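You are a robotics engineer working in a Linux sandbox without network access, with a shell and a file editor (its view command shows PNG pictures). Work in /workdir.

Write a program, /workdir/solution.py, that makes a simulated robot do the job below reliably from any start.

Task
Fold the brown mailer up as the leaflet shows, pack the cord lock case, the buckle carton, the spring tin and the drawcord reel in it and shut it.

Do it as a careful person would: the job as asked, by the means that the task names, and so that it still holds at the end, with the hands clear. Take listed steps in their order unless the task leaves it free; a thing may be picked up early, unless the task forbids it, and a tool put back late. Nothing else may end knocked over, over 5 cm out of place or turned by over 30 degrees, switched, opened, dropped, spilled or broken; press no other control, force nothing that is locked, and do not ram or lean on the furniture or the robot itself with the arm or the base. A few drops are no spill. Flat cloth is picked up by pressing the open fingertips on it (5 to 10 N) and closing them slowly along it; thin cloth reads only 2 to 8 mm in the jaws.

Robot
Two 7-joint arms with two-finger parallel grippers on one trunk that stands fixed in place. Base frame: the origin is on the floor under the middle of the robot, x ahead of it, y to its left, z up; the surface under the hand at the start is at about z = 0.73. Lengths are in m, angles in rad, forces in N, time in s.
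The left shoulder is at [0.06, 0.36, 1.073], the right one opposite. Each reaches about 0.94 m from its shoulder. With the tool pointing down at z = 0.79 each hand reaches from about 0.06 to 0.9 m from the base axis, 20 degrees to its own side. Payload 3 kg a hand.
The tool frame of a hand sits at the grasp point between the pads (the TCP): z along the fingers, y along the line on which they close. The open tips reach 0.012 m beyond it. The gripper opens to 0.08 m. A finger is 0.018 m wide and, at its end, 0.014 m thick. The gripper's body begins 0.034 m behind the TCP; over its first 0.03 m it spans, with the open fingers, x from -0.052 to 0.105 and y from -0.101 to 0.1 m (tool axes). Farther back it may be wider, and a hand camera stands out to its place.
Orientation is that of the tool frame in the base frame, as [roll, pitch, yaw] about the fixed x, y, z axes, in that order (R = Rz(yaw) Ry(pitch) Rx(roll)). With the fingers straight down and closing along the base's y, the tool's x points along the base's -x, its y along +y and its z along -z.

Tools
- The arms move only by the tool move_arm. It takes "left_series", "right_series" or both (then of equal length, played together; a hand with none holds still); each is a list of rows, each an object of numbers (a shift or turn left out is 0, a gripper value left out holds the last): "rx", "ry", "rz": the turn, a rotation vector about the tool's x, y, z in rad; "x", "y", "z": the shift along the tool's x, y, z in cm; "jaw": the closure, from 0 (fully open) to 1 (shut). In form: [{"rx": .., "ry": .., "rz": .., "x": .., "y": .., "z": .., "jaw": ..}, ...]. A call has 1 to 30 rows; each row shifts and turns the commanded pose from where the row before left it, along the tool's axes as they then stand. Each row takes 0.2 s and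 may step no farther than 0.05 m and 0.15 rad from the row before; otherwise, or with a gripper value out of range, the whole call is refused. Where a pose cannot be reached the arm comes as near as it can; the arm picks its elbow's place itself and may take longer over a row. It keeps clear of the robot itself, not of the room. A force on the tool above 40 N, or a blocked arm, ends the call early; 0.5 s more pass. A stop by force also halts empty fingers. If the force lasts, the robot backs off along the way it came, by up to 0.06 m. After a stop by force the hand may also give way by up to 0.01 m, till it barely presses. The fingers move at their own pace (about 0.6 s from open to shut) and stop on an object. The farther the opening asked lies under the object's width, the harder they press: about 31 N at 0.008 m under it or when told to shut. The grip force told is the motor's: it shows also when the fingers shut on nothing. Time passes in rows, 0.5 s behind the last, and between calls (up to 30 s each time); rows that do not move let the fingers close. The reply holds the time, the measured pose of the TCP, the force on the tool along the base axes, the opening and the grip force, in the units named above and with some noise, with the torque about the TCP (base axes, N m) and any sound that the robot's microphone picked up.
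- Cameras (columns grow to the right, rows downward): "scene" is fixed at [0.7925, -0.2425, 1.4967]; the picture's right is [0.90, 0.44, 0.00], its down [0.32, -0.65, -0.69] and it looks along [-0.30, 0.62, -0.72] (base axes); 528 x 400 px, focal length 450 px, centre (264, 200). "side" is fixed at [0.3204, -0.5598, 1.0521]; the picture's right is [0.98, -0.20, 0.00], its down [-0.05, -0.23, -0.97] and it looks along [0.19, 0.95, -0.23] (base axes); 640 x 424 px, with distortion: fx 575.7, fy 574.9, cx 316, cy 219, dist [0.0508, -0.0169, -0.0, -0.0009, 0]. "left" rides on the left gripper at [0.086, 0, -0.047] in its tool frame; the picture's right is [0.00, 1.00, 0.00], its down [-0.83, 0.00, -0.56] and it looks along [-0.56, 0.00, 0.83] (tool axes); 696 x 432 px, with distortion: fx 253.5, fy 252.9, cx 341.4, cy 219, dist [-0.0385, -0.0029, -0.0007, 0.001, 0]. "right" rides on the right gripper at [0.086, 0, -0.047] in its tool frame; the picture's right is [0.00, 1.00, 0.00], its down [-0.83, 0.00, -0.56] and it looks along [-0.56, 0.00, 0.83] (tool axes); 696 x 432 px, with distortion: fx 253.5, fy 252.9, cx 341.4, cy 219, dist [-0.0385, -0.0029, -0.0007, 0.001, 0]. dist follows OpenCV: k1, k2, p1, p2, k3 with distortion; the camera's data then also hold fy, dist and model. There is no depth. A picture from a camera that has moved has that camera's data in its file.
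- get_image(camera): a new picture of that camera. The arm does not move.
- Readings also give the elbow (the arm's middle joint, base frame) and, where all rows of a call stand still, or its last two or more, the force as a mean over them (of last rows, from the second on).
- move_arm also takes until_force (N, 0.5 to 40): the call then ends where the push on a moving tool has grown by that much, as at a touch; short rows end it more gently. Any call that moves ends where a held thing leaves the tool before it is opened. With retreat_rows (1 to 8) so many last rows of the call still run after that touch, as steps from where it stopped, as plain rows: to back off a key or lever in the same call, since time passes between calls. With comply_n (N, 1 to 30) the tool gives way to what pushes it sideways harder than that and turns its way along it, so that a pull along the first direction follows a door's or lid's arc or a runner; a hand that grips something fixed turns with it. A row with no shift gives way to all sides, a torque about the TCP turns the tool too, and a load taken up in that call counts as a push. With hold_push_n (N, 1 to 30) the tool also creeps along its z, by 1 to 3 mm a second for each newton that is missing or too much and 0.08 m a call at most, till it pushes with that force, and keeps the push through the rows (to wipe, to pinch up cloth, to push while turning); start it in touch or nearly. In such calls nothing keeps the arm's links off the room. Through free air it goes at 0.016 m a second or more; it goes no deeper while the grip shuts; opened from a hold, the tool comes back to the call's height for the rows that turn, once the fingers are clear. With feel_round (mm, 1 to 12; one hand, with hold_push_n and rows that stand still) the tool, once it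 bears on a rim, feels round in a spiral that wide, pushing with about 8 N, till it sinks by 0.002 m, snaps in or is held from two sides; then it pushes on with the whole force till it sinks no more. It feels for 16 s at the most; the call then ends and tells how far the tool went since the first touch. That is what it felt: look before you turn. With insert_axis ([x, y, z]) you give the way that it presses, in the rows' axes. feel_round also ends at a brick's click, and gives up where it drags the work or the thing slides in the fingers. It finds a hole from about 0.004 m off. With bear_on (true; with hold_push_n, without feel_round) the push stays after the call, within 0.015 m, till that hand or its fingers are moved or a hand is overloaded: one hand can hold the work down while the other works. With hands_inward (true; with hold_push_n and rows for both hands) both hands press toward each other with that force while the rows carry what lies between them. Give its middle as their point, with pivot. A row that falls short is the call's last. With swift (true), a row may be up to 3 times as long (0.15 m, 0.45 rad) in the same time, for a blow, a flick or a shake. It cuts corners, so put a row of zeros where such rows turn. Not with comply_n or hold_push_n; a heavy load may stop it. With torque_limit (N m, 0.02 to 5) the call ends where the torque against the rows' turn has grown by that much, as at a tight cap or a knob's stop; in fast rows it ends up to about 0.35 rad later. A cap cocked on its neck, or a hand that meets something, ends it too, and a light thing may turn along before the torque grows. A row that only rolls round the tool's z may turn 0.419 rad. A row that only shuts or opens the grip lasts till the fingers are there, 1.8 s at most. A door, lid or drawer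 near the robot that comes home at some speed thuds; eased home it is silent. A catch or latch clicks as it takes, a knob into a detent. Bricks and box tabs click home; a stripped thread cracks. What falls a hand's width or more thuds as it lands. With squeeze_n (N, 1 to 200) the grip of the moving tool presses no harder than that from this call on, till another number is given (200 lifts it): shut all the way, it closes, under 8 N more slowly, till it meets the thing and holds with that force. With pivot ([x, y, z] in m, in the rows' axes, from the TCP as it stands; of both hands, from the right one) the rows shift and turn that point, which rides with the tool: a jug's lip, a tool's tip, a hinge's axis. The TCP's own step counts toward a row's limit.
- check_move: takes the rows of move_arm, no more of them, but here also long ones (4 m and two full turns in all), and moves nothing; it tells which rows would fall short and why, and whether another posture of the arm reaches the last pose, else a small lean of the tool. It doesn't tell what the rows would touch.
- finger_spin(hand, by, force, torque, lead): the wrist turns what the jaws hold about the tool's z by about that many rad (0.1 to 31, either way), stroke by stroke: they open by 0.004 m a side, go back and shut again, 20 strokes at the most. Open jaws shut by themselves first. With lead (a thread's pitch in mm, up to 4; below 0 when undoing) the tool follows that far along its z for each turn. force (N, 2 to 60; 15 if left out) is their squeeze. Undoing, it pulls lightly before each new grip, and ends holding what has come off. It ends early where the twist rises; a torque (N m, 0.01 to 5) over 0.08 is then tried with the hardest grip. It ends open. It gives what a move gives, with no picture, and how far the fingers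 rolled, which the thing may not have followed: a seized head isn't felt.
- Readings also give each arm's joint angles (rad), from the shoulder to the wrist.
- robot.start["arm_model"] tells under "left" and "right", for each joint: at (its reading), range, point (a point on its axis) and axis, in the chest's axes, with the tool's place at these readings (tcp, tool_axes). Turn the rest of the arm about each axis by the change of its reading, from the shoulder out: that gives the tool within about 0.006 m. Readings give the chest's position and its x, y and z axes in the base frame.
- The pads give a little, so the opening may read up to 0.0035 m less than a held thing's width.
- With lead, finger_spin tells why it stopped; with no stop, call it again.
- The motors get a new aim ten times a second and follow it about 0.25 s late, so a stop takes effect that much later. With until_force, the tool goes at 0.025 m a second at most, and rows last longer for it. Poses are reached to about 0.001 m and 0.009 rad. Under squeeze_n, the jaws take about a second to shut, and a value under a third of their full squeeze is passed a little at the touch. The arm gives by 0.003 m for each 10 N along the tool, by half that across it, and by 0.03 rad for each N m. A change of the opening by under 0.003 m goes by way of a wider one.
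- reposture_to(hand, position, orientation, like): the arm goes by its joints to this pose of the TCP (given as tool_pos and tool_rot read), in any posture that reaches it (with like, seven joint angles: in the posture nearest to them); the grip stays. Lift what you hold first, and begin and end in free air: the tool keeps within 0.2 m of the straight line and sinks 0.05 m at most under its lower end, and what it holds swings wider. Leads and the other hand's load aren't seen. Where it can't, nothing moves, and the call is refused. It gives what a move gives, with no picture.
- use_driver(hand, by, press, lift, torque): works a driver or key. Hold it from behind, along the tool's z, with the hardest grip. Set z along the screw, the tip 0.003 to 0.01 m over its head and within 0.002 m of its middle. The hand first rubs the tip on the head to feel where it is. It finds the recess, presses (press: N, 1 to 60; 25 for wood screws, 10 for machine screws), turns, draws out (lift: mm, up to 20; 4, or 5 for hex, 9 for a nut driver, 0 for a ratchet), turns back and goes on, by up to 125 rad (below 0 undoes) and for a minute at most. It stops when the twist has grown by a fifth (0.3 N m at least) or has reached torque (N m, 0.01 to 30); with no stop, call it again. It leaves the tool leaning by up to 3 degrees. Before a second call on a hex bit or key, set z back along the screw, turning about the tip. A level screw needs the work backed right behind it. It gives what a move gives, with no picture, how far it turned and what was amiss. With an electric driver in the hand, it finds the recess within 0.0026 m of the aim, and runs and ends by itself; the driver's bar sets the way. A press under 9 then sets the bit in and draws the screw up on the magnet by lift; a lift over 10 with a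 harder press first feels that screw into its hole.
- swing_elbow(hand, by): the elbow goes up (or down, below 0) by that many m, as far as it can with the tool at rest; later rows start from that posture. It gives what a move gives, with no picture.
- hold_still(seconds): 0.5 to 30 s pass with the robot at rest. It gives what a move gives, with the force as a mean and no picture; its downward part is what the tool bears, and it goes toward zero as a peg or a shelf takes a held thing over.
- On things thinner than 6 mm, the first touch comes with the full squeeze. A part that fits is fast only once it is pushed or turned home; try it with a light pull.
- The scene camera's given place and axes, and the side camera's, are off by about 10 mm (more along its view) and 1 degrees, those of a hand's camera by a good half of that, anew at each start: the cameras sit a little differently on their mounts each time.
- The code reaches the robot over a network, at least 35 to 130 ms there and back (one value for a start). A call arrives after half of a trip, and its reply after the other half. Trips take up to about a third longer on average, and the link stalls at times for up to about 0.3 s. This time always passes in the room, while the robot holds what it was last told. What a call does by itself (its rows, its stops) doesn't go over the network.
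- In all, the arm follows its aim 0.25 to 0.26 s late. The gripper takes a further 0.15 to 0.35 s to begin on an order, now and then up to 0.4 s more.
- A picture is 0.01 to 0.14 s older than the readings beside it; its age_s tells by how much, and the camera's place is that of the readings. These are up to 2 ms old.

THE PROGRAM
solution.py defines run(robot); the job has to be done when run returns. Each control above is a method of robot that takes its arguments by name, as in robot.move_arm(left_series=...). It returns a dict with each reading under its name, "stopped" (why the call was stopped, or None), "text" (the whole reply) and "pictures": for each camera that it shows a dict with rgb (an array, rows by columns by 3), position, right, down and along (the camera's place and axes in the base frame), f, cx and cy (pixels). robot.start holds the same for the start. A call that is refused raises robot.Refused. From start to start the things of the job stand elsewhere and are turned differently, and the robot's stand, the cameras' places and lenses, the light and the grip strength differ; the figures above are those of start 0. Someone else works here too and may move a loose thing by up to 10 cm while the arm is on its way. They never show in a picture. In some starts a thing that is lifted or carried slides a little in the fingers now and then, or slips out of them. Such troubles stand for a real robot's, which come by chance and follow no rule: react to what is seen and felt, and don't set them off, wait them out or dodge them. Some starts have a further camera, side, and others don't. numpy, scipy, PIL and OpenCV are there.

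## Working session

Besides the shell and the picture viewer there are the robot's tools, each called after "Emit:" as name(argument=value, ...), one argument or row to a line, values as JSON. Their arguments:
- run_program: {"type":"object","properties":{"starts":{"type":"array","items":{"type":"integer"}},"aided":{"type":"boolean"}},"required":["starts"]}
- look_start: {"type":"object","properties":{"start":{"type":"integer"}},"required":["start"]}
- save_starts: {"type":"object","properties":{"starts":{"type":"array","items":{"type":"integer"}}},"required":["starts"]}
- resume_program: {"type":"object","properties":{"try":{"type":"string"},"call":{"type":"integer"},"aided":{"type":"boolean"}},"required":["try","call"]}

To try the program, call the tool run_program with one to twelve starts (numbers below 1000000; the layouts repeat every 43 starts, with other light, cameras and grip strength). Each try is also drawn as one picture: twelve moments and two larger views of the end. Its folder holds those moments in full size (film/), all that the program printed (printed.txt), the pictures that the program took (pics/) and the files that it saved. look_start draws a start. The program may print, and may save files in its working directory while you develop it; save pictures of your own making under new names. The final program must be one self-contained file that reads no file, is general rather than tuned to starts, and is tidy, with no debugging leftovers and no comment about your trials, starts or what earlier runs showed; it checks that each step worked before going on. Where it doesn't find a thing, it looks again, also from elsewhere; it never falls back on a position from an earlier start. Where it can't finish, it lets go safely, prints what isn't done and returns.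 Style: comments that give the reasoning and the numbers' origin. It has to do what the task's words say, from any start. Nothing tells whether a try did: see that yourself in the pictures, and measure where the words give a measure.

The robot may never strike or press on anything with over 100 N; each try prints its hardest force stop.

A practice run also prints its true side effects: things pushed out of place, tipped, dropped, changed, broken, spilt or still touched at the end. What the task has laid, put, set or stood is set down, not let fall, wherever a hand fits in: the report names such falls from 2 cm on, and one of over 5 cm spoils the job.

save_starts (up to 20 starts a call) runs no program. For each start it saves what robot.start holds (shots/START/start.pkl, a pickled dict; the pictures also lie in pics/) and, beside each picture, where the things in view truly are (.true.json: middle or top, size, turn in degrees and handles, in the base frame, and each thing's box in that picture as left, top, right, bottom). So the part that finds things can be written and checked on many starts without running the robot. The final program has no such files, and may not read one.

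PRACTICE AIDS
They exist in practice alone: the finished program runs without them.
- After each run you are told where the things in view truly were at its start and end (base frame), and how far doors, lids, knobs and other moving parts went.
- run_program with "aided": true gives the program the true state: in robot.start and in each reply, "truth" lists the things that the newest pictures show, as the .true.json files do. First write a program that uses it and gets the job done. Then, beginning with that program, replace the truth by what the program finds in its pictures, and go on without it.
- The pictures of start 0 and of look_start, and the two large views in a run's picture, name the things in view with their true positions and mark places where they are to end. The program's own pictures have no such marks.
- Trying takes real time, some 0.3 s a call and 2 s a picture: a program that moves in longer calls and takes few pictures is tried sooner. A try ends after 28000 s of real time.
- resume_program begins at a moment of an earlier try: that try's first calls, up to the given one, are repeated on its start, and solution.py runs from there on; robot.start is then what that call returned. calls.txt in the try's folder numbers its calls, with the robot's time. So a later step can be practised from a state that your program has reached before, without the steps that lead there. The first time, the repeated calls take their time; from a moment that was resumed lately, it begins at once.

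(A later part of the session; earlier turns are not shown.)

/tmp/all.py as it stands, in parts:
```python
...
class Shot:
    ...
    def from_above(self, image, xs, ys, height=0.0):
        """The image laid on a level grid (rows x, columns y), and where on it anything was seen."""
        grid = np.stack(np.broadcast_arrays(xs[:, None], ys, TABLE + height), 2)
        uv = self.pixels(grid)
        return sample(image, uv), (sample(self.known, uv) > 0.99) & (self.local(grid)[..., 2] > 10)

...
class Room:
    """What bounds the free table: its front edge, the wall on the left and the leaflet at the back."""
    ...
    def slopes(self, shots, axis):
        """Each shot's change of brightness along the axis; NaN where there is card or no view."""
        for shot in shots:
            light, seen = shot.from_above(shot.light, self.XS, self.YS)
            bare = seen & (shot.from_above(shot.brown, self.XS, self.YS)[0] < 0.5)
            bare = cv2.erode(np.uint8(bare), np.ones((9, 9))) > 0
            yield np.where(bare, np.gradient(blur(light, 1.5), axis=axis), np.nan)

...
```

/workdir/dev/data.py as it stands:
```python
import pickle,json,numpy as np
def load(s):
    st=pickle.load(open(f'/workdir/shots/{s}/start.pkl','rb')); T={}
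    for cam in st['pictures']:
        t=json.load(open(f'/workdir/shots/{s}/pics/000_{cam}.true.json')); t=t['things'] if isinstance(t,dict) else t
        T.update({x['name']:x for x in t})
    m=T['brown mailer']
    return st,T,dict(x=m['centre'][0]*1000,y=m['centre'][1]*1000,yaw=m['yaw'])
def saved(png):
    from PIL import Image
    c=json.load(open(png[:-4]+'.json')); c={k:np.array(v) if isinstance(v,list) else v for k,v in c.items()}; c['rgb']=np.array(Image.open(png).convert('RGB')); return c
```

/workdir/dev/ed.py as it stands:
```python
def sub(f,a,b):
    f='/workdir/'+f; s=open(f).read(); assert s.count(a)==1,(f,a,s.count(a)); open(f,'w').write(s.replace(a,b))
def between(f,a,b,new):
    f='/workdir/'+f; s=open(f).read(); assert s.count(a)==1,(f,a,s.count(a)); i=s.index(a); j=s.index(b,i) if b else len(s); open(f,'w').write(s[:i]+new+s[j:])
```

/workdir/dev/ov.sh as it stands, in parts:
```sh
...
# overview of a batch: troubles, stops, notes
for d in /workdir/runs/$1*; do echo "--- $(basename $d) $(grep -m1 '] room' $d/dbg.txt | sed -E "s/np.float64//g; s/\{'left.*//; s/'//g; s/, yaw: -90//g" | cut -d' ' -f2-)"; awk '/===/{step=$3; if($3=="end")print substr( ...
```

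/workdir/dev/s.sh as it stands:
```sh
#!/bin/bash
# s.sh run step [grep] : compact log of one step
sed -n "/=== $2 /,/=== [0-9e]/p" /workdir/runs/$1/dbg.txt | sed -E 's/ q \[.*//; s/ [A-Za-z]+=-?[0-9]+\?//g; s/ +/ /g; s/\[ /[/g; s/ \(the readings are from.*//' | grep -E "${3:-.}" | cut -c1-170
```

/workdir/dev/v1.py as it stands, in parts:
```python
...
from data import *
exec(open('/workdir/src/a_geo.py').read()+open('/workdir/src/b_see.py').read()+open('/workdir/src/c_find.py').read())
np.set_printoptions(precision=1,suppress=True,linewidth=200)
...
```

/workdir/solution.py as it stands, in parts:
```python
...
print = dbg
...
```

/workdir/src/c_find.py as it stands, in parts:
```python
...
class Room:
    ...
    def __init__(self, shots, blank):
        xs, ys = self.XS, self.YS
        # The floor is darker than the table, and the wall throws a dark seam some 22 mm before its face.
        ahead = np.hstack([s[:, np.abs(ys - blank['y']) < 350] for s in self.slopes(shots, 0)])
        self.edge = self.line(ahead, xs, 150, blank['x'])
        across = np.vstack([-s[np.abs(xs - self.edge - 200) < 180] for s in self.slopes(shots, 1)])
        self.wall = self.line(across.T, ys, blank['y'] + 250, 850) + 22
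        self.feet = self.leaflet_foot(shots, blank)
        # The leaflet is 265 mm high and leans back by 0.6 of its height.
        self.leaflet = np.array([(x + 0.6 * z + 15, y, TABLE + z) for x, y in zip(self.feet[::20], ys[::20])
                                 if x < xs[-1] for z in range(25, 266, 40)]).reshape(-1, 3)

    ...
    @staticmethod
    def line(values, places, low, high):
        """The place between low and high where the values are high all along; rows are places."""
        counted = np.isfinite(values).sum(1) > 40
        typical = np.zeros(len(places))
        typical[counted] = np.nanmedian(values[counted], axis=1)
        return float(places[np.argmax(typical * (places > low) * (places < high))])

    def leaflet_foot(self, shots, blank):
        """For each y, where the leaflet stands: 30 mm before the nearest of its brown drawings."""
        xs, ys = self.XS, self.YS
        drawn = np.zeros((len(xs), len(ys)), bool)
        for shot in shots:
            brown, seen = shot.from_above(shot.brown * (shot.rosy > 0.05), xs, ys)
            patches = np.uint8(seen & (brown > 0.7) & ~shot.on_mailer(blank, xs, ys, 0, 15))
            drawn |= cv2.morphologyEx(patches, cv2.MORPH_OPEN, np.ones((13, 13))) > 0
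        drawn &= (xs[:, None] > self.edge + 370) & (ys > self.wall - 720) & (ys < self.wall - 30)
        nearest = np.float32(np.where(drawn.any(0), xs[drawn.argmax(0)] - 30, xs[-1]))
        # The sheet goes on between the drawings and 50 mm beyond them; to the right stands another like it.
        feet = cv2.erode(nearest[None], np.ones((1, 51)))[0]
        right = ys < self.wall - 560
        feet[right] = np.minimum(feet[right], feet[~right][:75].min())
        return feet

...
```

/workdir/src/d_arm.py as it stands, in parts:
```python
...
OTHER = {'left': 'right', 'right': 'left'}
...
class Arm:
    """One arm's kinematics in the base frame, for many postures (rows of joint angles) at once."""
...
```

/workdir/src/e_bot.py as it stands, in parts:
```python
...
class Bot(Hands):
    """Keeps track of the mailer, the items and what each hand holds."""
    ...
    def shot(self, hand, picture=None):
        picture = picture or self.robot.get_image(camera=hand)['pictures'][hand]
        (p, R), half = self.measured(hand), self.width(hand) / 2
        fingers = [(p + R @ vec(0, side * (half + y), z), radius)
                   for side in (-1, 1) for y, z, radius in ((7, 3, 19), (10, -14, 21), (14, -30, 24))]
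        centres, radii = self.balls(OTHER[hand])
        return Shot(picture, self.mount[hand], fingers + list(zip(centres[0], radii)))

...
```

```bash
cd /workdir; cat dev/relook.py | head -40; ls dev; ls runs | wc -l; ls runs/060_start23/pics | head -12; grep -h '] room' runs/05*/dbg.txt runs/06*/dbg.txt /dev/null -H | sed -E "s/np.float64//g; s/\{'left.*//; s/'//g; s/, yaw: -90//g" | cut -c1-90; ls shots | head -50 | tr '\n' ' '
```

```text
"""replays logged looks with the current fit: relook.py runs..."""
import glob,pickle,sys,os,re
os.environ['OMP_NUM_THREADS']=os.environ['OPENBLAS_NUM_THREADS']='1'
from data import saved
exec(''.join(open(f).read() for f in sorted(glob.glob('/workdir/src/[a-e]_*.py'))))
cv2.setNumThreads(1)
def looks(run):
    L=pickle.load(open(f'{run}/log.pkl','rb')); s=L['model']; b=Bot.__new__(Bot); b.arm={h:Arm(s['arm_model'][h],s['chest position'],s['chest axes']) for h in OTHER}; b.mount=L['mount']
    P=sorted(f for f in glob.glob(f'{run}/pics/*.png') if '/000_' not in f and f.endswith(('left.png','right.png')))[-len(L['taken']):]
    for t,f in zip(L['taken'],P): t['file']=f
    #off=int(open(f'{run}/calls.txt').read().strip().split('\n')[-1].split()[0])-int([l for l in open(f'{run}/dbg.txt') if '=== end' in l][-1].split(']')[0][1:])
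    for k in L['looks']:
        T=[t for t in L['taken'] if k['n']-k['count']<t['n']<=k['n']]
        def shots(T=T):
            out=[]
            for t in T:
                b.reply=t['reply']; out.append(b.shot(t['hand'],saved(t['file'])))
            return out
        m=[v for i,v in L['marks'].items() if v['n']<=k['n']][-1]
        yield k,shots,T[-1]['true'],[n for n in k['prior'] if n in PANELS and n not in m.get('settled',())]
if __name__=='__main__':
  for run in sys.argv[1:]:
    for k,shots,t,loose in looks(run):
        if not k['doubt'] or not t: continue
        st,share=fit_mailer(shots(),k['prior'],loose,k['doubt'])
        bad=lambda s:[f"{n}{s.get(n,0):.0f}/{t.get(n,0):.0f}" for n in k['doubt'] if abs(s.get(n,0)-t.get(n,0))>(12 if 'ear' not in n else 25) and 'wall top' not in n]+[f'{np.hypot(s["x"]-t["x"],s["y"]-t["y"]):.0f}mm']*int(np.hypot(s["x"]-t["x"],s["y"]-t["y"])>3.5)
        if bad(st) or bad(k['got']) or share<0.7: print(os.path.basename(run),k['n'],f'{share:.2f}','new',bad(st),'old',bad(k['got']),flush=True)
all.sh
build.sh
costmap.py
data.py
e1.py
e2.py
e3.py
e4.py
e5.py
e6.py
e7.py
e8.py
e9.py
ed.py
exp_ik.py
geo.py
ikfit.py
kin.py
lay.py
lib0.py
lib1.py
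lib2.py
lib3.py
lib4.py
mk.sh
mk3.sh
mk4.sh
mk43.py
mock.py
mock2.py
mock3.py
mont.py
o1.py
ov.sh
p.sh
p1.py
p2.py
p3.py
pair.py
paths.py
rect.py
relook.py
rowsof.py
s.sh
st.py
t1.py
t2.py
t3.py
t4.py
t5.py
t6.py
t7.py
tail.py
v1.py
v2.py
v3.py
v4.py
v5.py
v6.py
v7.py
x_drag.py
93
000_left.json
000_left.png
000_right.json
000_right.png
000_scene.json
000_scene.png
000_side.json
000_side.png
001_left.json
001_left.png
002_right.json
002_right.png
runs/052_start1/dbg.txt:[14] room 304.0 600.0 762.0 {x: 420, y: 80.0} {x: 490, y: 80.0} 
runs/052_start3/dbg.txt:[14] room 306.0 702.0 802.0 {x: 420, y: 182.0} {x: 490, y: 182.0} 
runs/053_start1/dbg.txt:[14] room 304.0 598.0 762.0 {x: 420, y: 78.0} {x: 490, y: 78.0} 
runs/053_start10/dbg.txt:[14] room 254.0 550.0 734.0 {x: (399.0), y: 30.0} {x: 490, y: 30.
runs/053_start14/dbg.txt:[14] room 306.0 550.0 762.0 {x: (405.0), y: 30.0} {x: 490, y: 30.
runs/053_start18/dbg.txt:[14] room 256.0 550.0 740.0 {x: (399.0), y: 30.0} {x: 490, y: 30.
runs/053_start22/dbg.txt:[14] room 354.0 552.0 814.0 {x: 420, y: 32.0} {x: 490, y: 32.0} 
runs/053_start3/dbg.txt:[14] room 206.0 702.0 802.0 {x: 420, y: 182.0} {x: 490, y: 182.0} 
runs/053_start4/dbg.txt:[14] room 354.0 550.0 810.0 {x: 420, y: 30.0} {x: 490, y: 30.0} 
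runs/053_start8/dbg.txt:[14] room 304.0 600.0 780.0 {x: 420, y: 80.0} {x: 490, y: 80.0} 
runs/055_start8/dbg.txt:[14] room 304.0 600.0 780.0 {x: 420, y: 80.0} {x: 490, y: 80.0} 
runs/056_start10/dbg.txt:[14] room 254.0 550.0 734.0 {x: (399.0), y: 30.0} {x: 490, y: 30.
runs/056_start18/dbg.txt:[14] room 256.0 550.0 740.0 {x: (397.0), y: 30.0} {x: 490, y: 30.
runs/056_start20/dbg.txt:[14] room 204.0 650.0 750.0 {x: (403.0), y: 130.0} {x: 490, y: 13
runs/056_start26/dbg.txt:[14] room 202.0 550.0 764.0 {x: 420, y: 30.0} {x: 490, y: 30.0} 
runs/056_start4/dbg.txt:[14] room 354.0 550.0 810.0 {x: 420, y: 30.0} {x: 490, y: 30.0} 
runs/056_start8/dbg.txt:[14] room 304.0 600.0 780.0 {x: 420, y: 80.0} {x: 490, y: 80.0} 
runs/057_start1/dbg.txt:[14] room 198.0 600.0 762.0 {x: 420, y: 80.0} {x: 490, y: 80.0} 
runs/057_start10/dbg.txt:[14] room 254.0 550.0 734.0 {x: (399.0), y: 30.0} {x: 490, y: 30.
runs/057_start15/dbg.txt:[14] room 402.0 602.0 880.0 {x: 457.0, y: 82.0} {x: 537.0, y: 82.
runs/057_start18/dbg.txt:[14] room 256.0 548.0 740.0 {x: (399.0), y: 28.0} {x: 490, y: 28.
runs/057_start20/dbg.txt:[14] room 204.0 650.0 750.0 {x: (403.0), y: 130.0} {x: 490, y: 13
runs/057_start27/dbg.txt:[14] room 254.0 604.0 688.0 {x: (353.0), y: 84.0} {x: (488.0), y:
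runs/057_start3/dbg.txt:[14] room 306.0 702.0 802.0 {x: 420, y: 182.0} {x: 490, y: 182.0} 
runs/057_start36/dbg.txt:[14] room 354.0 554.0 850.0 {x: 420, y: 34.0} {x: 490, y: 34.0} 
runs/057_start39/dbg.txt:[14] room 206.0 650.0 728.0 {x: (393.0), y: 130.0} {x: 490, y: 13
runs/057_start4/dbg.txt:[14] room 354.0 550.0 810.0 {x: 420, y: 30.0} {x: 490, y: 30.0} 
runs/057_start41/dbg.txt:[14] room 256.0 600.0 732.0 {x: (397.0), y: 80.0} {x: 490, y: 80.
runs/057_start8/dbg.txt:[14] room 304.0 600.0 780.0 {x: 420, y: 80.0} {x: 490, y: 80.0} 
runs/058_start10/dbg.txt:[14] room 254.0 550.0 734.0 {x: (399.0), y: 30.0} {x: 490, y: 30.
runs/058_start18/dbg.txt:[14] room 256.0 548.0 740.0 {x: (399.0), y: 28.0} {x: 490, y: 28.
runs/058_start8/dbg.txt:[14] room 304.0 600.0 780.0 {x: 420, y: 80.0} {x: 490, y: 80.0} 
runs/059_start10/dbg.txt:[14] room 254.0 550.0 734.0 {x: (399.0), y: 30.0} {x: 490, y: 30.
runs/059_start18/dbg.txt:[14] room 256.0 550.0 740.0 {x: (399.0), y: 30.0} {x: 490, y: 30.
runs/059_start20/dbg.txt:[14] room 204.0 650.0 750.0 {x: (403.0), y: 130.0} {x: 490, y: 13
runs/059_start3/dbg.txt:[14] room 306.0 702.0 802.0 {x: 420, y: 182.0} {x: 490, y: 182.0} 
runs/060_start18/dbg.txt:[14] room 256.0 548.0 740.0 {x: (399.0), y: 28.0} {x: 490, y: 28.
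runs/060_start20/dbg.txt:[14] room 206.0 650.0 750.0 {x: (403.0), y: 130.0} {x: 490, y: 13
runs/060_start23/dbg.txt:[14] room 206.0 600.0 894.0 {x: 420, y: 80.0} {x: 490, y: 80.0} 
runs/060_start27/dbg.txt:[14] room 254.0 602.0 688.0 {x: (353.0), y: 82.0} {x: (488.0), y:
runs/060_start3/dbg.txt:[14] room 206.0 702.0 802.0 {x: 420, y: 182.0} {x: 490, y: 182.0} 
runs/060_start8/dbg.txt:[14] room 304.0 598.0 780.0 {x: 420, y: 78.0} {x: 490, y: 78.0} 
0 1 10 11 12 13 14 15 16 17 18 19 2 20 21 22 23 24 25 26 27 28 29 3 30 31 32 33 34 35 36 37 38 39 4 40 41 42 5 6 7 8 9 
```

```bash
cd /workdir/dev; cat > edge.py <<'E'
import glob,pickle,sys,os
from relook import *
def survey_shots(run):
    L=pickle.load(open(f'{run}/log.pkl','rb')); s=L['model']; b=Bot.__new__(Bot); b.arm={h:Arm(s['arm_model'][h],s['chest position'],s['chest axes']) for h in OTHER}; b.mount=L['mount']
    P=sorted(f for f in glob.glob(f'{run}/pics/*.png') if '/000_' not in f and f.endswith(('left.png','right.png')))[:8]
    out=[]
    for t,f in zip(L['taken'],P):
        b.reply=t['reply']; out.append(b.shot(t['hand'],saved(f)))
    return out,L['marks'][1]['state'],P
if __name__=='__main__':
    rows=[]
    for run in sys.argv[1:]:
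        shots,blank,P=survey_shots('/workdir/runs/'+run)
        xs,ys=Room.XS,Room.YS
        ims=[]
        for s in shots:
            l,seen=s.from_above(s.light,xs,ys); ims.append(np.uint8(np.clip((np.exp(l)*seen),0,255))[:250][::2,::2])
        rows.append(np.vstack([np.hstack(ims[:4]),np.hstack(ims[4:])]))
    cv2.imwrite('/tmp/edge.png',np.vstack(rows))
E
python3 edge.py 060_start23 060_start3 057_start1
```

```text
(no output)
```

View /tmp/edge.png

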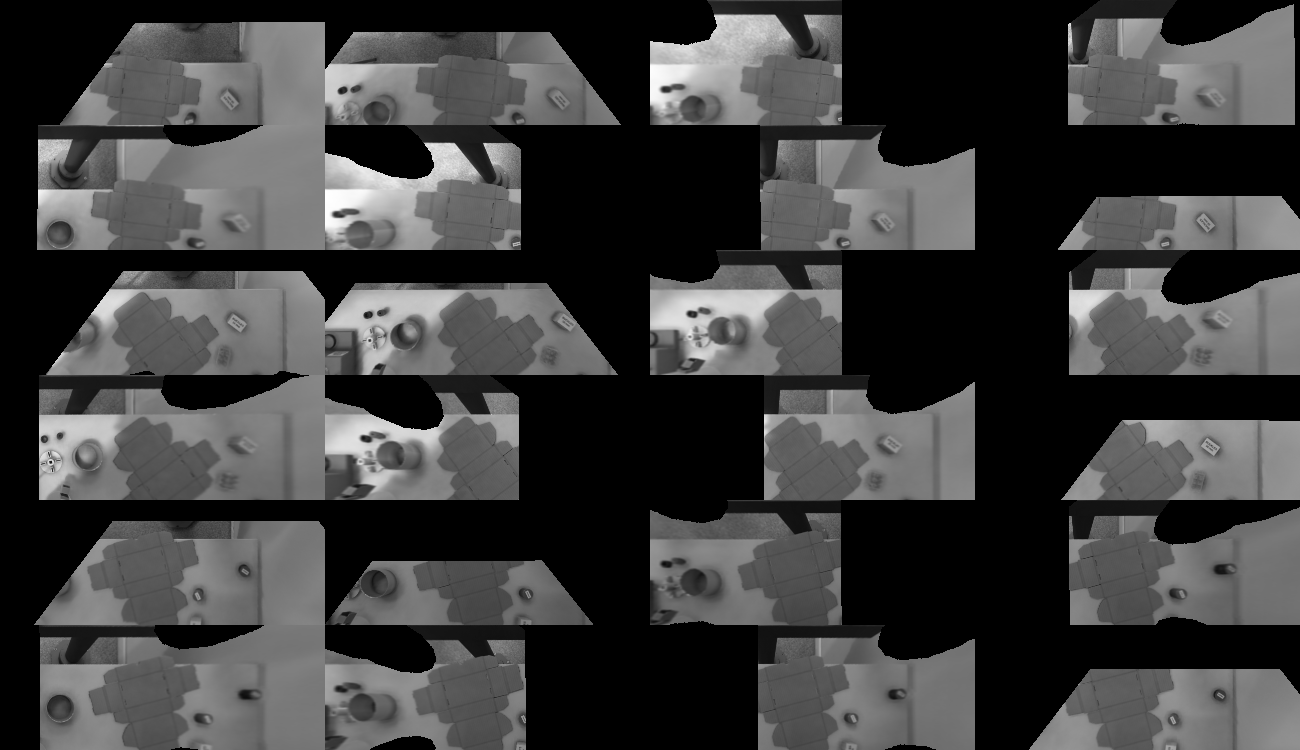

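```bash
cd /workdir/dev; cat > edge2.py <<'E'
from edge import *
from scipy.signal import find_peaks
for run in sys.argv[1:]:
    try: shots,blank,P=survey_shots(run)
    except Exception as e: print(run,'skip',e); continue
    r=Room.__new__(Room); xs,ys=r.XS,r.YS
    out=[]
    for S in (shots,shots[:2]):
        v=np.hstack([s[:, np.abs(ys - blank['y']) < 350] for s in r.slopes(S, 0)])
        c=np.isfinite(v).sum(1)>40; t=np.zeros(len(xs)); t[c]=np.nanmedian(v[c],axis=1)
        pk=[i for i in find_peaks(t,height=0.006)[0] if xs[i]<600]
        out.append(' '.join(f'{xs[i]:.0f}:{t[i]*1000:.0f}' for i in pk))
    print(os.path.basename(run),' | '.join(out),flush=True)
E
python3 edge2.py /workdir/runs/057* /workdir/runs/060* /workdir/runs/056_start26 /workdir/runs/053_start{14,22}
```

```text
057_start1 198:117 304:105 | 240:21 264:6 304:133
057_start10 200:42 254:90 | 164:123 252:149
057_start15 204:32 212:43 402:60 | 204:22 216:8 398:148 482:7
057_start18 188:67 256:99 | 164:83 214:6 218:9 252:199 396:6
057_start20 204:163 212:51 256:73 | 244:16 256:108
057_start27 204:82 210:44 254:99 | 224:11 228:8 256:133
057_start3 206:194 212:46 306:108 | 242:11 306:135
057_start36 204:90 354:86 | 244:24 350:142 372:13
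057_start39 200:95 206:83 256:55 | 276:7
057_start4 212:33 354:58 | 246:23 352:126
057_start41 194:89 256:73 | 208:21 254:95
057_start8 206:65 304:80 | 184:21 282:7 304:102
060_start18 188:86 256:98 | 164:82 214:6 218:9 252:198 396:6
060_start20 204:123 212:48 256:72 | 244:15 256:108
060_start23 206:250 404:53 | 248:25 284:7 400:141
060_start27 204:83 210:45 254:96 | 224:13 228:8 256:134
060_start3 206:197 214:43 306:110 | 242:11 306:137
060_start8 196:6 206:57 304:79 | 184:24 282:7 304:104
056_start26 204:109 210:56 306:75 | 212:23 302:125 378:18
053_start14 210:74 306:101 | 284:7 306:119
053_start22 204:47 214:65 356:99 | 308:17 354:170
```

```bash
cd /workdir/dev; python3 - <<'E'
from ed import *
sub('src/c_find.py','''        # The floor is darker than the table, and the wall throws a dark seam some 22 mm before its face.
        ahead = np.hstack([s[:, np.abs(ys - blank['y']) < 350] for s in self.slopes(shots, 0)])
        self.edge = self.line(ahead, xs, 150, blank['x'])
        across = np.vstack([-s[np.abs(xs - self.edge - 200) < 180] for s in self.slopes(shots, 1)])
        self.wall = self.line(across.T, ys, blank['y'] + 250, 850) + 22
''','''        # The floor is darker than the table. The robot's stand is darker still, so the edge is the farthest clear step.
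        steps = self.all_along(np.hstack([s[:, np.abs(ys - blank['y']) < 350] for s in self.slopes(shots, 0)]))
        steps *= xs < blank['x']
        self.edge = float(xs[(steps >= min(0.025, steps.max())) & (steps >= np.roll(steps, 1))].max())
        # The wall throws a dark seam some 22 mm before its face.
        steps = self.all_along(np.vstack([-s[np.abs(xs - self.edge - 200) < 180] for s in self.slopes(shots, 1)]).T)
        self.wall = float(ys[np.argmax(steps * (ys > blank['y'] + 250))]) + 22
''')
between('src/c_find.py','    def line(values','    def leaflet_foot','''    def all_along(values):
        """Each row's median, or 0 where too little of the row was seen."""
        counted = np.isfinite(values).sum(1) > 40
        typical = np.zeros(len(values))
        typical[counted] = np.nanmedian(values[counted], axis=1)
        return typical

''')
E
cd ..; dev/s.sh 060_start27 2 | head -50; grep -n "fell\|meet\|blocked" runs/060_start27/calls.txt | head -5 | cut -c1-300
```

```text
[36] === 2 raising the front wall t=72 real 98
[37] swing l cost 9.8 [-0.5 0.4 1.1 2.2 -0.5 0.8 -1.7] 
[38] LOOK l 0.96 err(-1.2,-1.0) -0.5 
[39] approach:957 l [-40 72 50] e [0.9 -1.4 0.4] F [0.2 -0. 0.5] w 77.7 | M(1,1,1) y0 t0
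[40] raise_front:1343 l [-40 72 23] e [1.2 -1.1 -0.3] F [-0. 0.5 -0.3] w 77.7 | M(1,1,1) y0 t0
[41] raise_front:1344 l [-40 72 14] e [1.2 -0.6 4.1] F [3.8 -3.9 12.3] w 77.7 | M(1,1,1) y0 t0
[42] press:754 l [-40 72 9] e [1.1 -0.3 8.7] F [6.5 -10.5 26.6] w 77.7 | M(1,1,1) y0 t0
[43] raise_front:1347 l [-40 70 9] e [1. 1.1 8.7] F [6.8 -3.1 24.8] w 77.7 | M(1,1,1) y0 t0
[45] swing r cost 13.5 [0.9 0.5 0.3 1.8 -0.2 0.9 -0.8] 
[46] LOOK r 0.99 err(0.9,-0.6) -0.5 
[47] approach:957 r [35 -135 33] e [-0.6 -1.2 1.5] F [0. -0.1 0. ] w 0.1 | M(-1,1,1) y1 t0
[48] raise_front:1349 r [35 -132 17] e [0.8 -0.6 0. ] F [0.5 -0.4 0.2] w 0.1 | M(-1,1,1) y1 t0
[49] raise_front:1350 r [35 -121 13] e [0.9 -2.2 0.7] F [-0.5 -4.2 -0.1] w 0.1 | M(-1,1,1) y1 t0
[51] raise_front:1359 r [35 -115 18] e [2.6 -5.4 -0.5] F [2. -10.1 -0.6] w 0.1 | F=9 M(-1,4,2) y2 t0
[52] raise_front:1360 r [36 -65 67] e [0. 0. 0.] F [9.8 -4.9 30.1] w 0.1 | F=88 M(-0,5,1) y2 t0
raising the front wall: the right hand fell short
[53] release:973 l [-77 70 72] e [-0.3 1. 0.5] F [-0.1 -0.9 -0.4] w 79.7 | F=88 M(2,5,1) y1 t0
[54] let_go:982 l [-77 70 200] e [-0.5 -0. 0.6] F [0.5 0.2 0.4] w 79.7 | F=88 M(2,5,1) y1 t0
[55] release:973 r [34 -83 122] e [0. 0. 0.] F [-0.1 0.3 -0.1] w 49.2 | F=48 M(-20,42,2) y6 t0
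[56] NOTE ['right hand out of reach, approached as far as the arm can: row 3 (row 3: the arm would meet the other arm; short by 0.007 m and 0.105 rad)']
[56] swing:839 r [385 179 182] e [0. 0. 0.] F [1.1 0.1 -0.1] w 49.2 | F=48 M(499,103,2) y-142 t0
[57] NOTE ['right hand out of reach, approached as far as the arm can: row 1 (row 1: the arm would meet the other arm; short by 0.027 m and 0.14 rad)']
[57] swing:839 r [385 179 182] e [0. 0. 0.] F [-0.5 0.1 0.1] w 49.2 | F=48 M(499,103,2) y-142 t0
[57] swing FAILED right None [[1.7 0.6 -0.7 1.8 0.2 1. -1.2]]
raising the front wall: the right hand fell short
[58] NOTE ['right hand out of reach, approached as far as the arm can: row 1 (row 1: the arm would meet the other arm; short by 0.005 m and 0.0 rad)']
[58] release:973 r [385 179 182] e [0. 0. 0.] F [-0.2 0. 0.3] w 63.6 | F=48 M(499,103,2) y-142 t0
[59] NOTE ['right hand out of reach, approached as far as the arm can: row 1 (row 1: the arm would meet the other arm; short by 0.016 m and 0.0 rad)']
[59] swing:839 r [385 179 182] e [0. 0. 0.] F [0.2 0.3 -0.4] w 63.6 | F=48 M(499,103,2) y-142 t0
[60] NOTE ['right hand out of reach, approached as far as the arm can: row 1 (row 1: the arm would meet the other arm; short by 0.028 m and 0.14 rad)']
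[60] swing:839 r [385 179 182] e [0. 0. 0.] F [-0.4 0. -0.4] w 63.6 | F=48 M(499,103,2) y-142 t0
[60] swing FAILED right None [[1.7 0.6 -0.7 1.8 0.2 1. -1.2]]
raising the front wall: the right hand fell short
[61] NOTE ['right hand out of reach, approached as far as the arm can: row 1 (row 1: the arm would meet the other arm; short by 0.005 m and 0.0 rad)']
[61] release:973 r [385 179 182] e [0. 0. 0.] F [0.7 0.3 -0.2] w 77.8 | F=48 M(499,103,2) y-142 t0
[62] NOTE ['right hand out of reach, approached as far as the arm can: row 1 (row 1: the arm would meet the other arm; short by 0.017 m and 0.0 rad)']
[62] swing:839 r [385 179 182] e [0. 0. 0.] F [-1. -0.1 0.9] w 77.8 | F=48 M(499,103,2) y-142 t0
[63] NOTE ['right hand out of reach, approached as far as the arm can: row 1 (row 1: the arm would meet the other arm; short by 0.028 m and 0.14 rad)']
[63] swing:839 r [385 179 182] e [0. 0. 0.] F [0.6 0.1 -0.2] w 77.8 | F=48 M(499,103,2) y-142 t0
[63] swing FAILED right None [[1.7 0.6 -0.7 1.8 0.2 1. -1.2]]
raising the front wall: the right hand fell short
[64] NOTE ['right hand out of reach, approached as far as the arm can: row 1 (row 1: the arm would meet the other arm; short by 0.005 m and 0.0 rad)']
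[64] release:973 r [385 179 182] e [0. 0. 0.] F [-0.9 0.8 -0.5] w 77.8 | F=48 M(499,103,2) y-142 t0
Not done: raising the front wall
[64] === end t=130 real 177 F=48 M(-21,11,2) y-52 t0
```

```bash
cd /workdir; cat dev/mock2.py | head -120; cat dev/pair.py; cat dev/all.sh
```

```text
"""kinematics-only check of src/ over the layouts: mock2.py [-v] starts..."""
import sys,glob,time,os
os.environ['OMP_NUM_THREADS']=os.environ['OPENBLAS_NUM_THREADS']='1'
from data import *
exec(compile(''.join(open(f).read() for f in sorted(glob.glob('/workdir/src/[a-z]_*.py'))),'/workdir/solution.py','exec'))
cv2.setNumThreads(1)
np.set_printoptions(precision=1,suppress=True,linewidth=200)
VERB='-v' in sys.argv
class Mock:
    class Refused(Exception): pass
    def __init__(s,n):
        s.st,s.T,s.m=load(n); st=s.st; s.arm={h:Arm(st['arm_model'][h],st['chest position'],st['chest axes']) for h in OTHER}
        s.q={h:np.array([st[h+'_joint angles']]) for h in OTHER}; s.w={h:.08 for h in OTHER}; s.t=0; s.cmd={h:[x[0] for x in s.arm[h].forward(s.q[h])[:2]] for h in OTHER}
        s.start=dict(st,**s.reply()); s.reset(); s.bot=None
    def reset(s): s.near={}; s.g=s.c=999; s.cost=0; s.slack=9; s.jump=0; s.swung=0; s.ring=(999,)
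    def reply(s):
        r=dict(stopped=None,text='click click',clock=s.t)
        for h,a in s.arm.items():
            p,R,_,_=a.forward(s.q[h]); r.update({h+'_tool_pos':p[0]/1000,h+'_tool_rot':Rotation.from_matrix(R[0]).as_euler('xyz'),h+'_ft_force':[0,0,30],h+'_width':s.w[h],h+'_joint angles':s.q[h][0]})
        return r
    def check(s):
        B={h:s.arm[h].balls(s.q[h]) for h in OTHER}; g=gap(B['left'],B['right'])[0]; c=min(s.bot.room.clearance(some(b,0,-3))[0] for b in B.values())
        s.g=min(s.g,g); s.c=min(s.c,c); s.slack=min(s.slack,*[np.minimum(s.q[h]-a.low,a.high-s.q[h]).min() for h,a in s.arm.items()])
        b=B['right']; d=b[0][0]-vec(s.bot.room.edge+175,s.bot.room.wall-815,TABLE+40); d=np.hypot(np.maximum(0,np.hypot(d[:,0],d[:,1])-50),np.maximum(0,d[:,2]))-b[1]; d[-2:]=999
        if d.min()<s.ring[0]:
            f=sys._getframe(1)
            while f.f_code.co_name in('go','grip','shift','rise','together','move_arm','reposture_to','swing','approach'): f=f.f_back
            s.ring=(round(d.min()),int(d.argmin())-16,f.f_code.co_name)
        if VERB and min(g,c)<12:
            f=sys._getframe(1)
            while f.f_code.co_name in('go','grip','shift','rise','together','move_arm','reposture_to','swing','approach'): f=f.f_back
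            key=(f.f_code.co_name,f.f_lineno,'arm' if g<c else 'room'); b=B['left']; wl=s.bot.room.wall-b[0][0,:,1]-b[1]
            D=np.linalg.norm(B['left'][0][0][:,None]-B['right'][0][0],axis=2)-b[1][:,None]-b[1]
            if min(g,c)<s.near.get(key,(12,))[0]: s.near[key]=(round(min(g,c)),tuple(map(int,np.unravel_index(D.argmin(),D.shape))) if g<c else ('wall',int(wl.argmin()),round(wl.min())),s.q['left'][0],s.q['right'][0])
    def move_arm(s,left_series=None,right_series=None,**kw):
        S={h:x for h,x in(('left',left_series),('right',right_series)) if x}
        for i in range(max(map(len,S.values()))):
            for h,x in S.items():
                row=x[i]; p,R=s.cmd[h]; d=np.array([row.get(c,0) for c in'xyz'])*10; rv=[row.get('r'+c,0) for c in'xyz']
                assert np.linalg.norm(d)<=50 and np.linalg.norm(rv)<=.15
                s.cmd[h]=p+R@d,R@Rotation.from_rotvec(rv).as_matrix(); q,_=s.arm[h].solve(s.q[h],*s.cmd[h],10); s.jump=max(s.jump,np.abs(q-s.q[h]).max()); s.q[h]=q
                if 'jaw' in row: s.w[h]=.08*(1-row['jaw'])
            s.t+=.2; s.check()
        s.t+=.6; return s.reply()
    def reposture_to(s,hand,position,orientation,like):
        s.cmd[hand]=np.array(position)*1000,Rotation.from_euler('xyz',orientation).as_matrix(); q0=s.q[hand]; q1,_=s.arm[hand].solve(np.array([like]),*s.cmd[hand],10)
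        for u in np.linspace(0,1,12): s.q[hand]=q0+(q1-q0)*u; s.check()
        s.t+=3; s.cost=max(s.cost,s.bot.lastcost); return s.reply()
    def swing_elbow(s,hand,by):
        a=s.arm[hand]; s.swung+=1; h=lambda q:a.forward(q)[2][0,3,2]; h0=h(s.q[hand])
        for _ in range(60):
            c=[a.solve(s.q[hand]+d*vec(.02,0,-.02,0,0,0,0),*s.cmd[hand],10)[0] for d in(1,-1)]; q=max(c,key=h)
            if h(q)<=h(s.q[hand]) or h(q)>h0+by*1000: break
            s.q[hand]=q
        return s.reply()
    def hold_still(s,seconds): s.t+=seconds; return s.reply()
_Bot=Bot
class Bot(_Bot):
    def plan(s,*a): r=super().plan(*a); s.lastcost=r[1]; return r
    def swing(s,hand,way,leave_room=None):
        if VERB:
            s.rise(hand); others=s.balls(OTHER[hand]); q,c=_Bot.plan(s,hand,way,others,leave_room)
            if c>9 and q is not None:
                a=s.arm[hand]; b=a.balls(q); f=sys._getframe(1)
                while f.f_code.co_name in('approach','pinch'): f=f.f_back
                D=np.linalg.norm(b[0][:,:,None]-others[0][0],axis=3)-b[1][:,None]-others[1]; sl=np.minimum(q-a.low,a.high-q)
                print('      swing',f.f_code.co_name,hand,f'{c:.0f} n{len(q)} slack {sl.min():.2f}@',*np.unravel_index(sl.argmin(),sl.shape),f'q6 {np.abs(q[:,5]).min():.2f} jump {np.abs(np.diff(q,axis=0)).max():.2f} own {a.own_clearance(b).min():.0f}@{a.own_clearance(b).argmin()} room {s.room.clearance(b).min():.0f}@{s.room.clearance(b).argmin()} gap {D.min():.0f}@',*np.unravel_index(D.argmin(),D.shape),q[0],q[len(q)//2])
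        super().swing(hand,way,leave_room)
    def shot(s,hand,picture=None): return super().shot(hand,s.robot.st['pictures'][hand]) if s.robot.t==0 else s.first[hand]
    def look(s,hands,doubt=None):
        for h in hands: s.set_frame(h,s.state)
    def spot(s,name,shots,area):
        if name not in s.items: t=s.robot.T[name]; s.items[name]=dict(x=t['centre'][0]*1000,y=t['centre'][1]*1000,yaw=0 if is_round(name) else t['yaw'])
        return True
    def width(s,hand):
        f=sys._getframe(1); return f.f_locals['grasp'][1] if 'grasp' in f.f_locals else super().width(hand)
still_pinched=lambda *a:None
_shift=shift_item
def shift_item(bot,name,swept): bot.shifts+=name[0]; return _shift(bot,name,swept)
for n in [int(a) for a in sys.argv[1:] if a!='-v']:
    r=Mock(n); bot=r.bot=Bot(r); bot.first={h:bot.shot(h) for h in OTHER}; bot.shifts=''
    find_blank=lambda shots:r.m; fine_fit=lambda *a:(r.m,1); o=''; t0=time.time()
    for i,(name,step) in enumerate(STEPS[:int(os.environ.get('LAST',99))+1]):
        r.reset(); t=r.t; c=time.time()
        try: step(bot)
        except Trouble as e:
            o+=f' !!{i} {e}'
            if VERB: print(bot.items,bot.room.wall,bot.room.edge); import traceback; print([(f.name,f.lineno) for f in traceback.extract_tb(e.__traceback__)],r.q)
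            break
        for k,v in r.near.items(): print('     ',k,v)
        if VERB: print(i,name,f'sim {r.t-t:.0f} cpu {time.time()-c:.1f} cost {r.cost:.1f} gap {r.g:.0f} room {r.c:.0f} slack {r.slack:.2f} jump {r.jump:.2f}')
        bad=(f'c{r.cost:.0f}'*int(r.cost>10)+f'g{r.g:.0f}'*int(r.g<12)+f'r{r.c:.0f}'*int(r.c<5 and i>0)+f's{r.slack:.2f}'*int(r.slack<.03)+f'j{r.jump:.1f}'*int(r.jump>.6)+f'E{r.swung}'*int(r.swung>0)+f'RING{r.ring}'*int(r.ring[0]<8))
        if bad: o+=f' {i}:{bad}'
    bot.place=bot.place or ROOM; bot.first_place=bot.first_place or ROOM; print(n,f"X{bot.first_place['x']:.0f}/{bot.place['x']:.0f} Y{bot.place['y']:.0f} sim {r.t:.0f} cpu {time.time()-t0:.0f} [{bot.shifts}]",getattr(bot,'info',''),o,flush=True)
"""pair.py run call : closest balls between the arms at the last logged joints before that call"""
import sys,glob,re,pickle
exec(''.join(open(f).read() for f in sorted(glob.glob('/workdir/src/[a-z]_*.py'))))
np.set_printoptions(precision=0,suppress=True)
L=pickle.load(open(f'/workdir/runs/{sys.argv[1]}/log.pkl','rb')); m=L['model']; q={}
for l in open(f'/workdir/runs/{sys.argv[1]}/dbg.txt'):
    p=re.match(r'\[(\d+)\]\s+\S+ ([lr]) \[.* q \[(.*)\]',l)
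    if p and int(p[1])<=int(sys.argv[2]): q[{'l':'left','r':'right'}[p[2]]]=np.array([p[3].split()],float)
B={h:Arm(m['arm_model'][h],m['chest position'],m['chest axes']).balls(q[h]) for h in q}
D=np.linalg.norm(B['left'][0][0][:,None]-B['right'][0][0],axis=2)-B['left'][1][:,None]-B['right'][1]
print({h:q[h][0].round(2).tolist() for h in q})
for k in np.argsort(D,axis=None)[:4]:
    i,j=np.unravel_index(k,D.shape); print(round(D[i,j]),'left',i,B['left'][0][0][i],'right',j,B['right'][0][0][j])
#!/bin/bash
cd /workdir/dev; python3 mock2.py $(seq 0 2 42) > /tmp/a.txt 2>&1 & python3 mock2.py $(seq 1 2 42) > /tmp/b.txt 2>&1; wait; cat /tmp/a.txt /tmp/b.txt | sort -n
```

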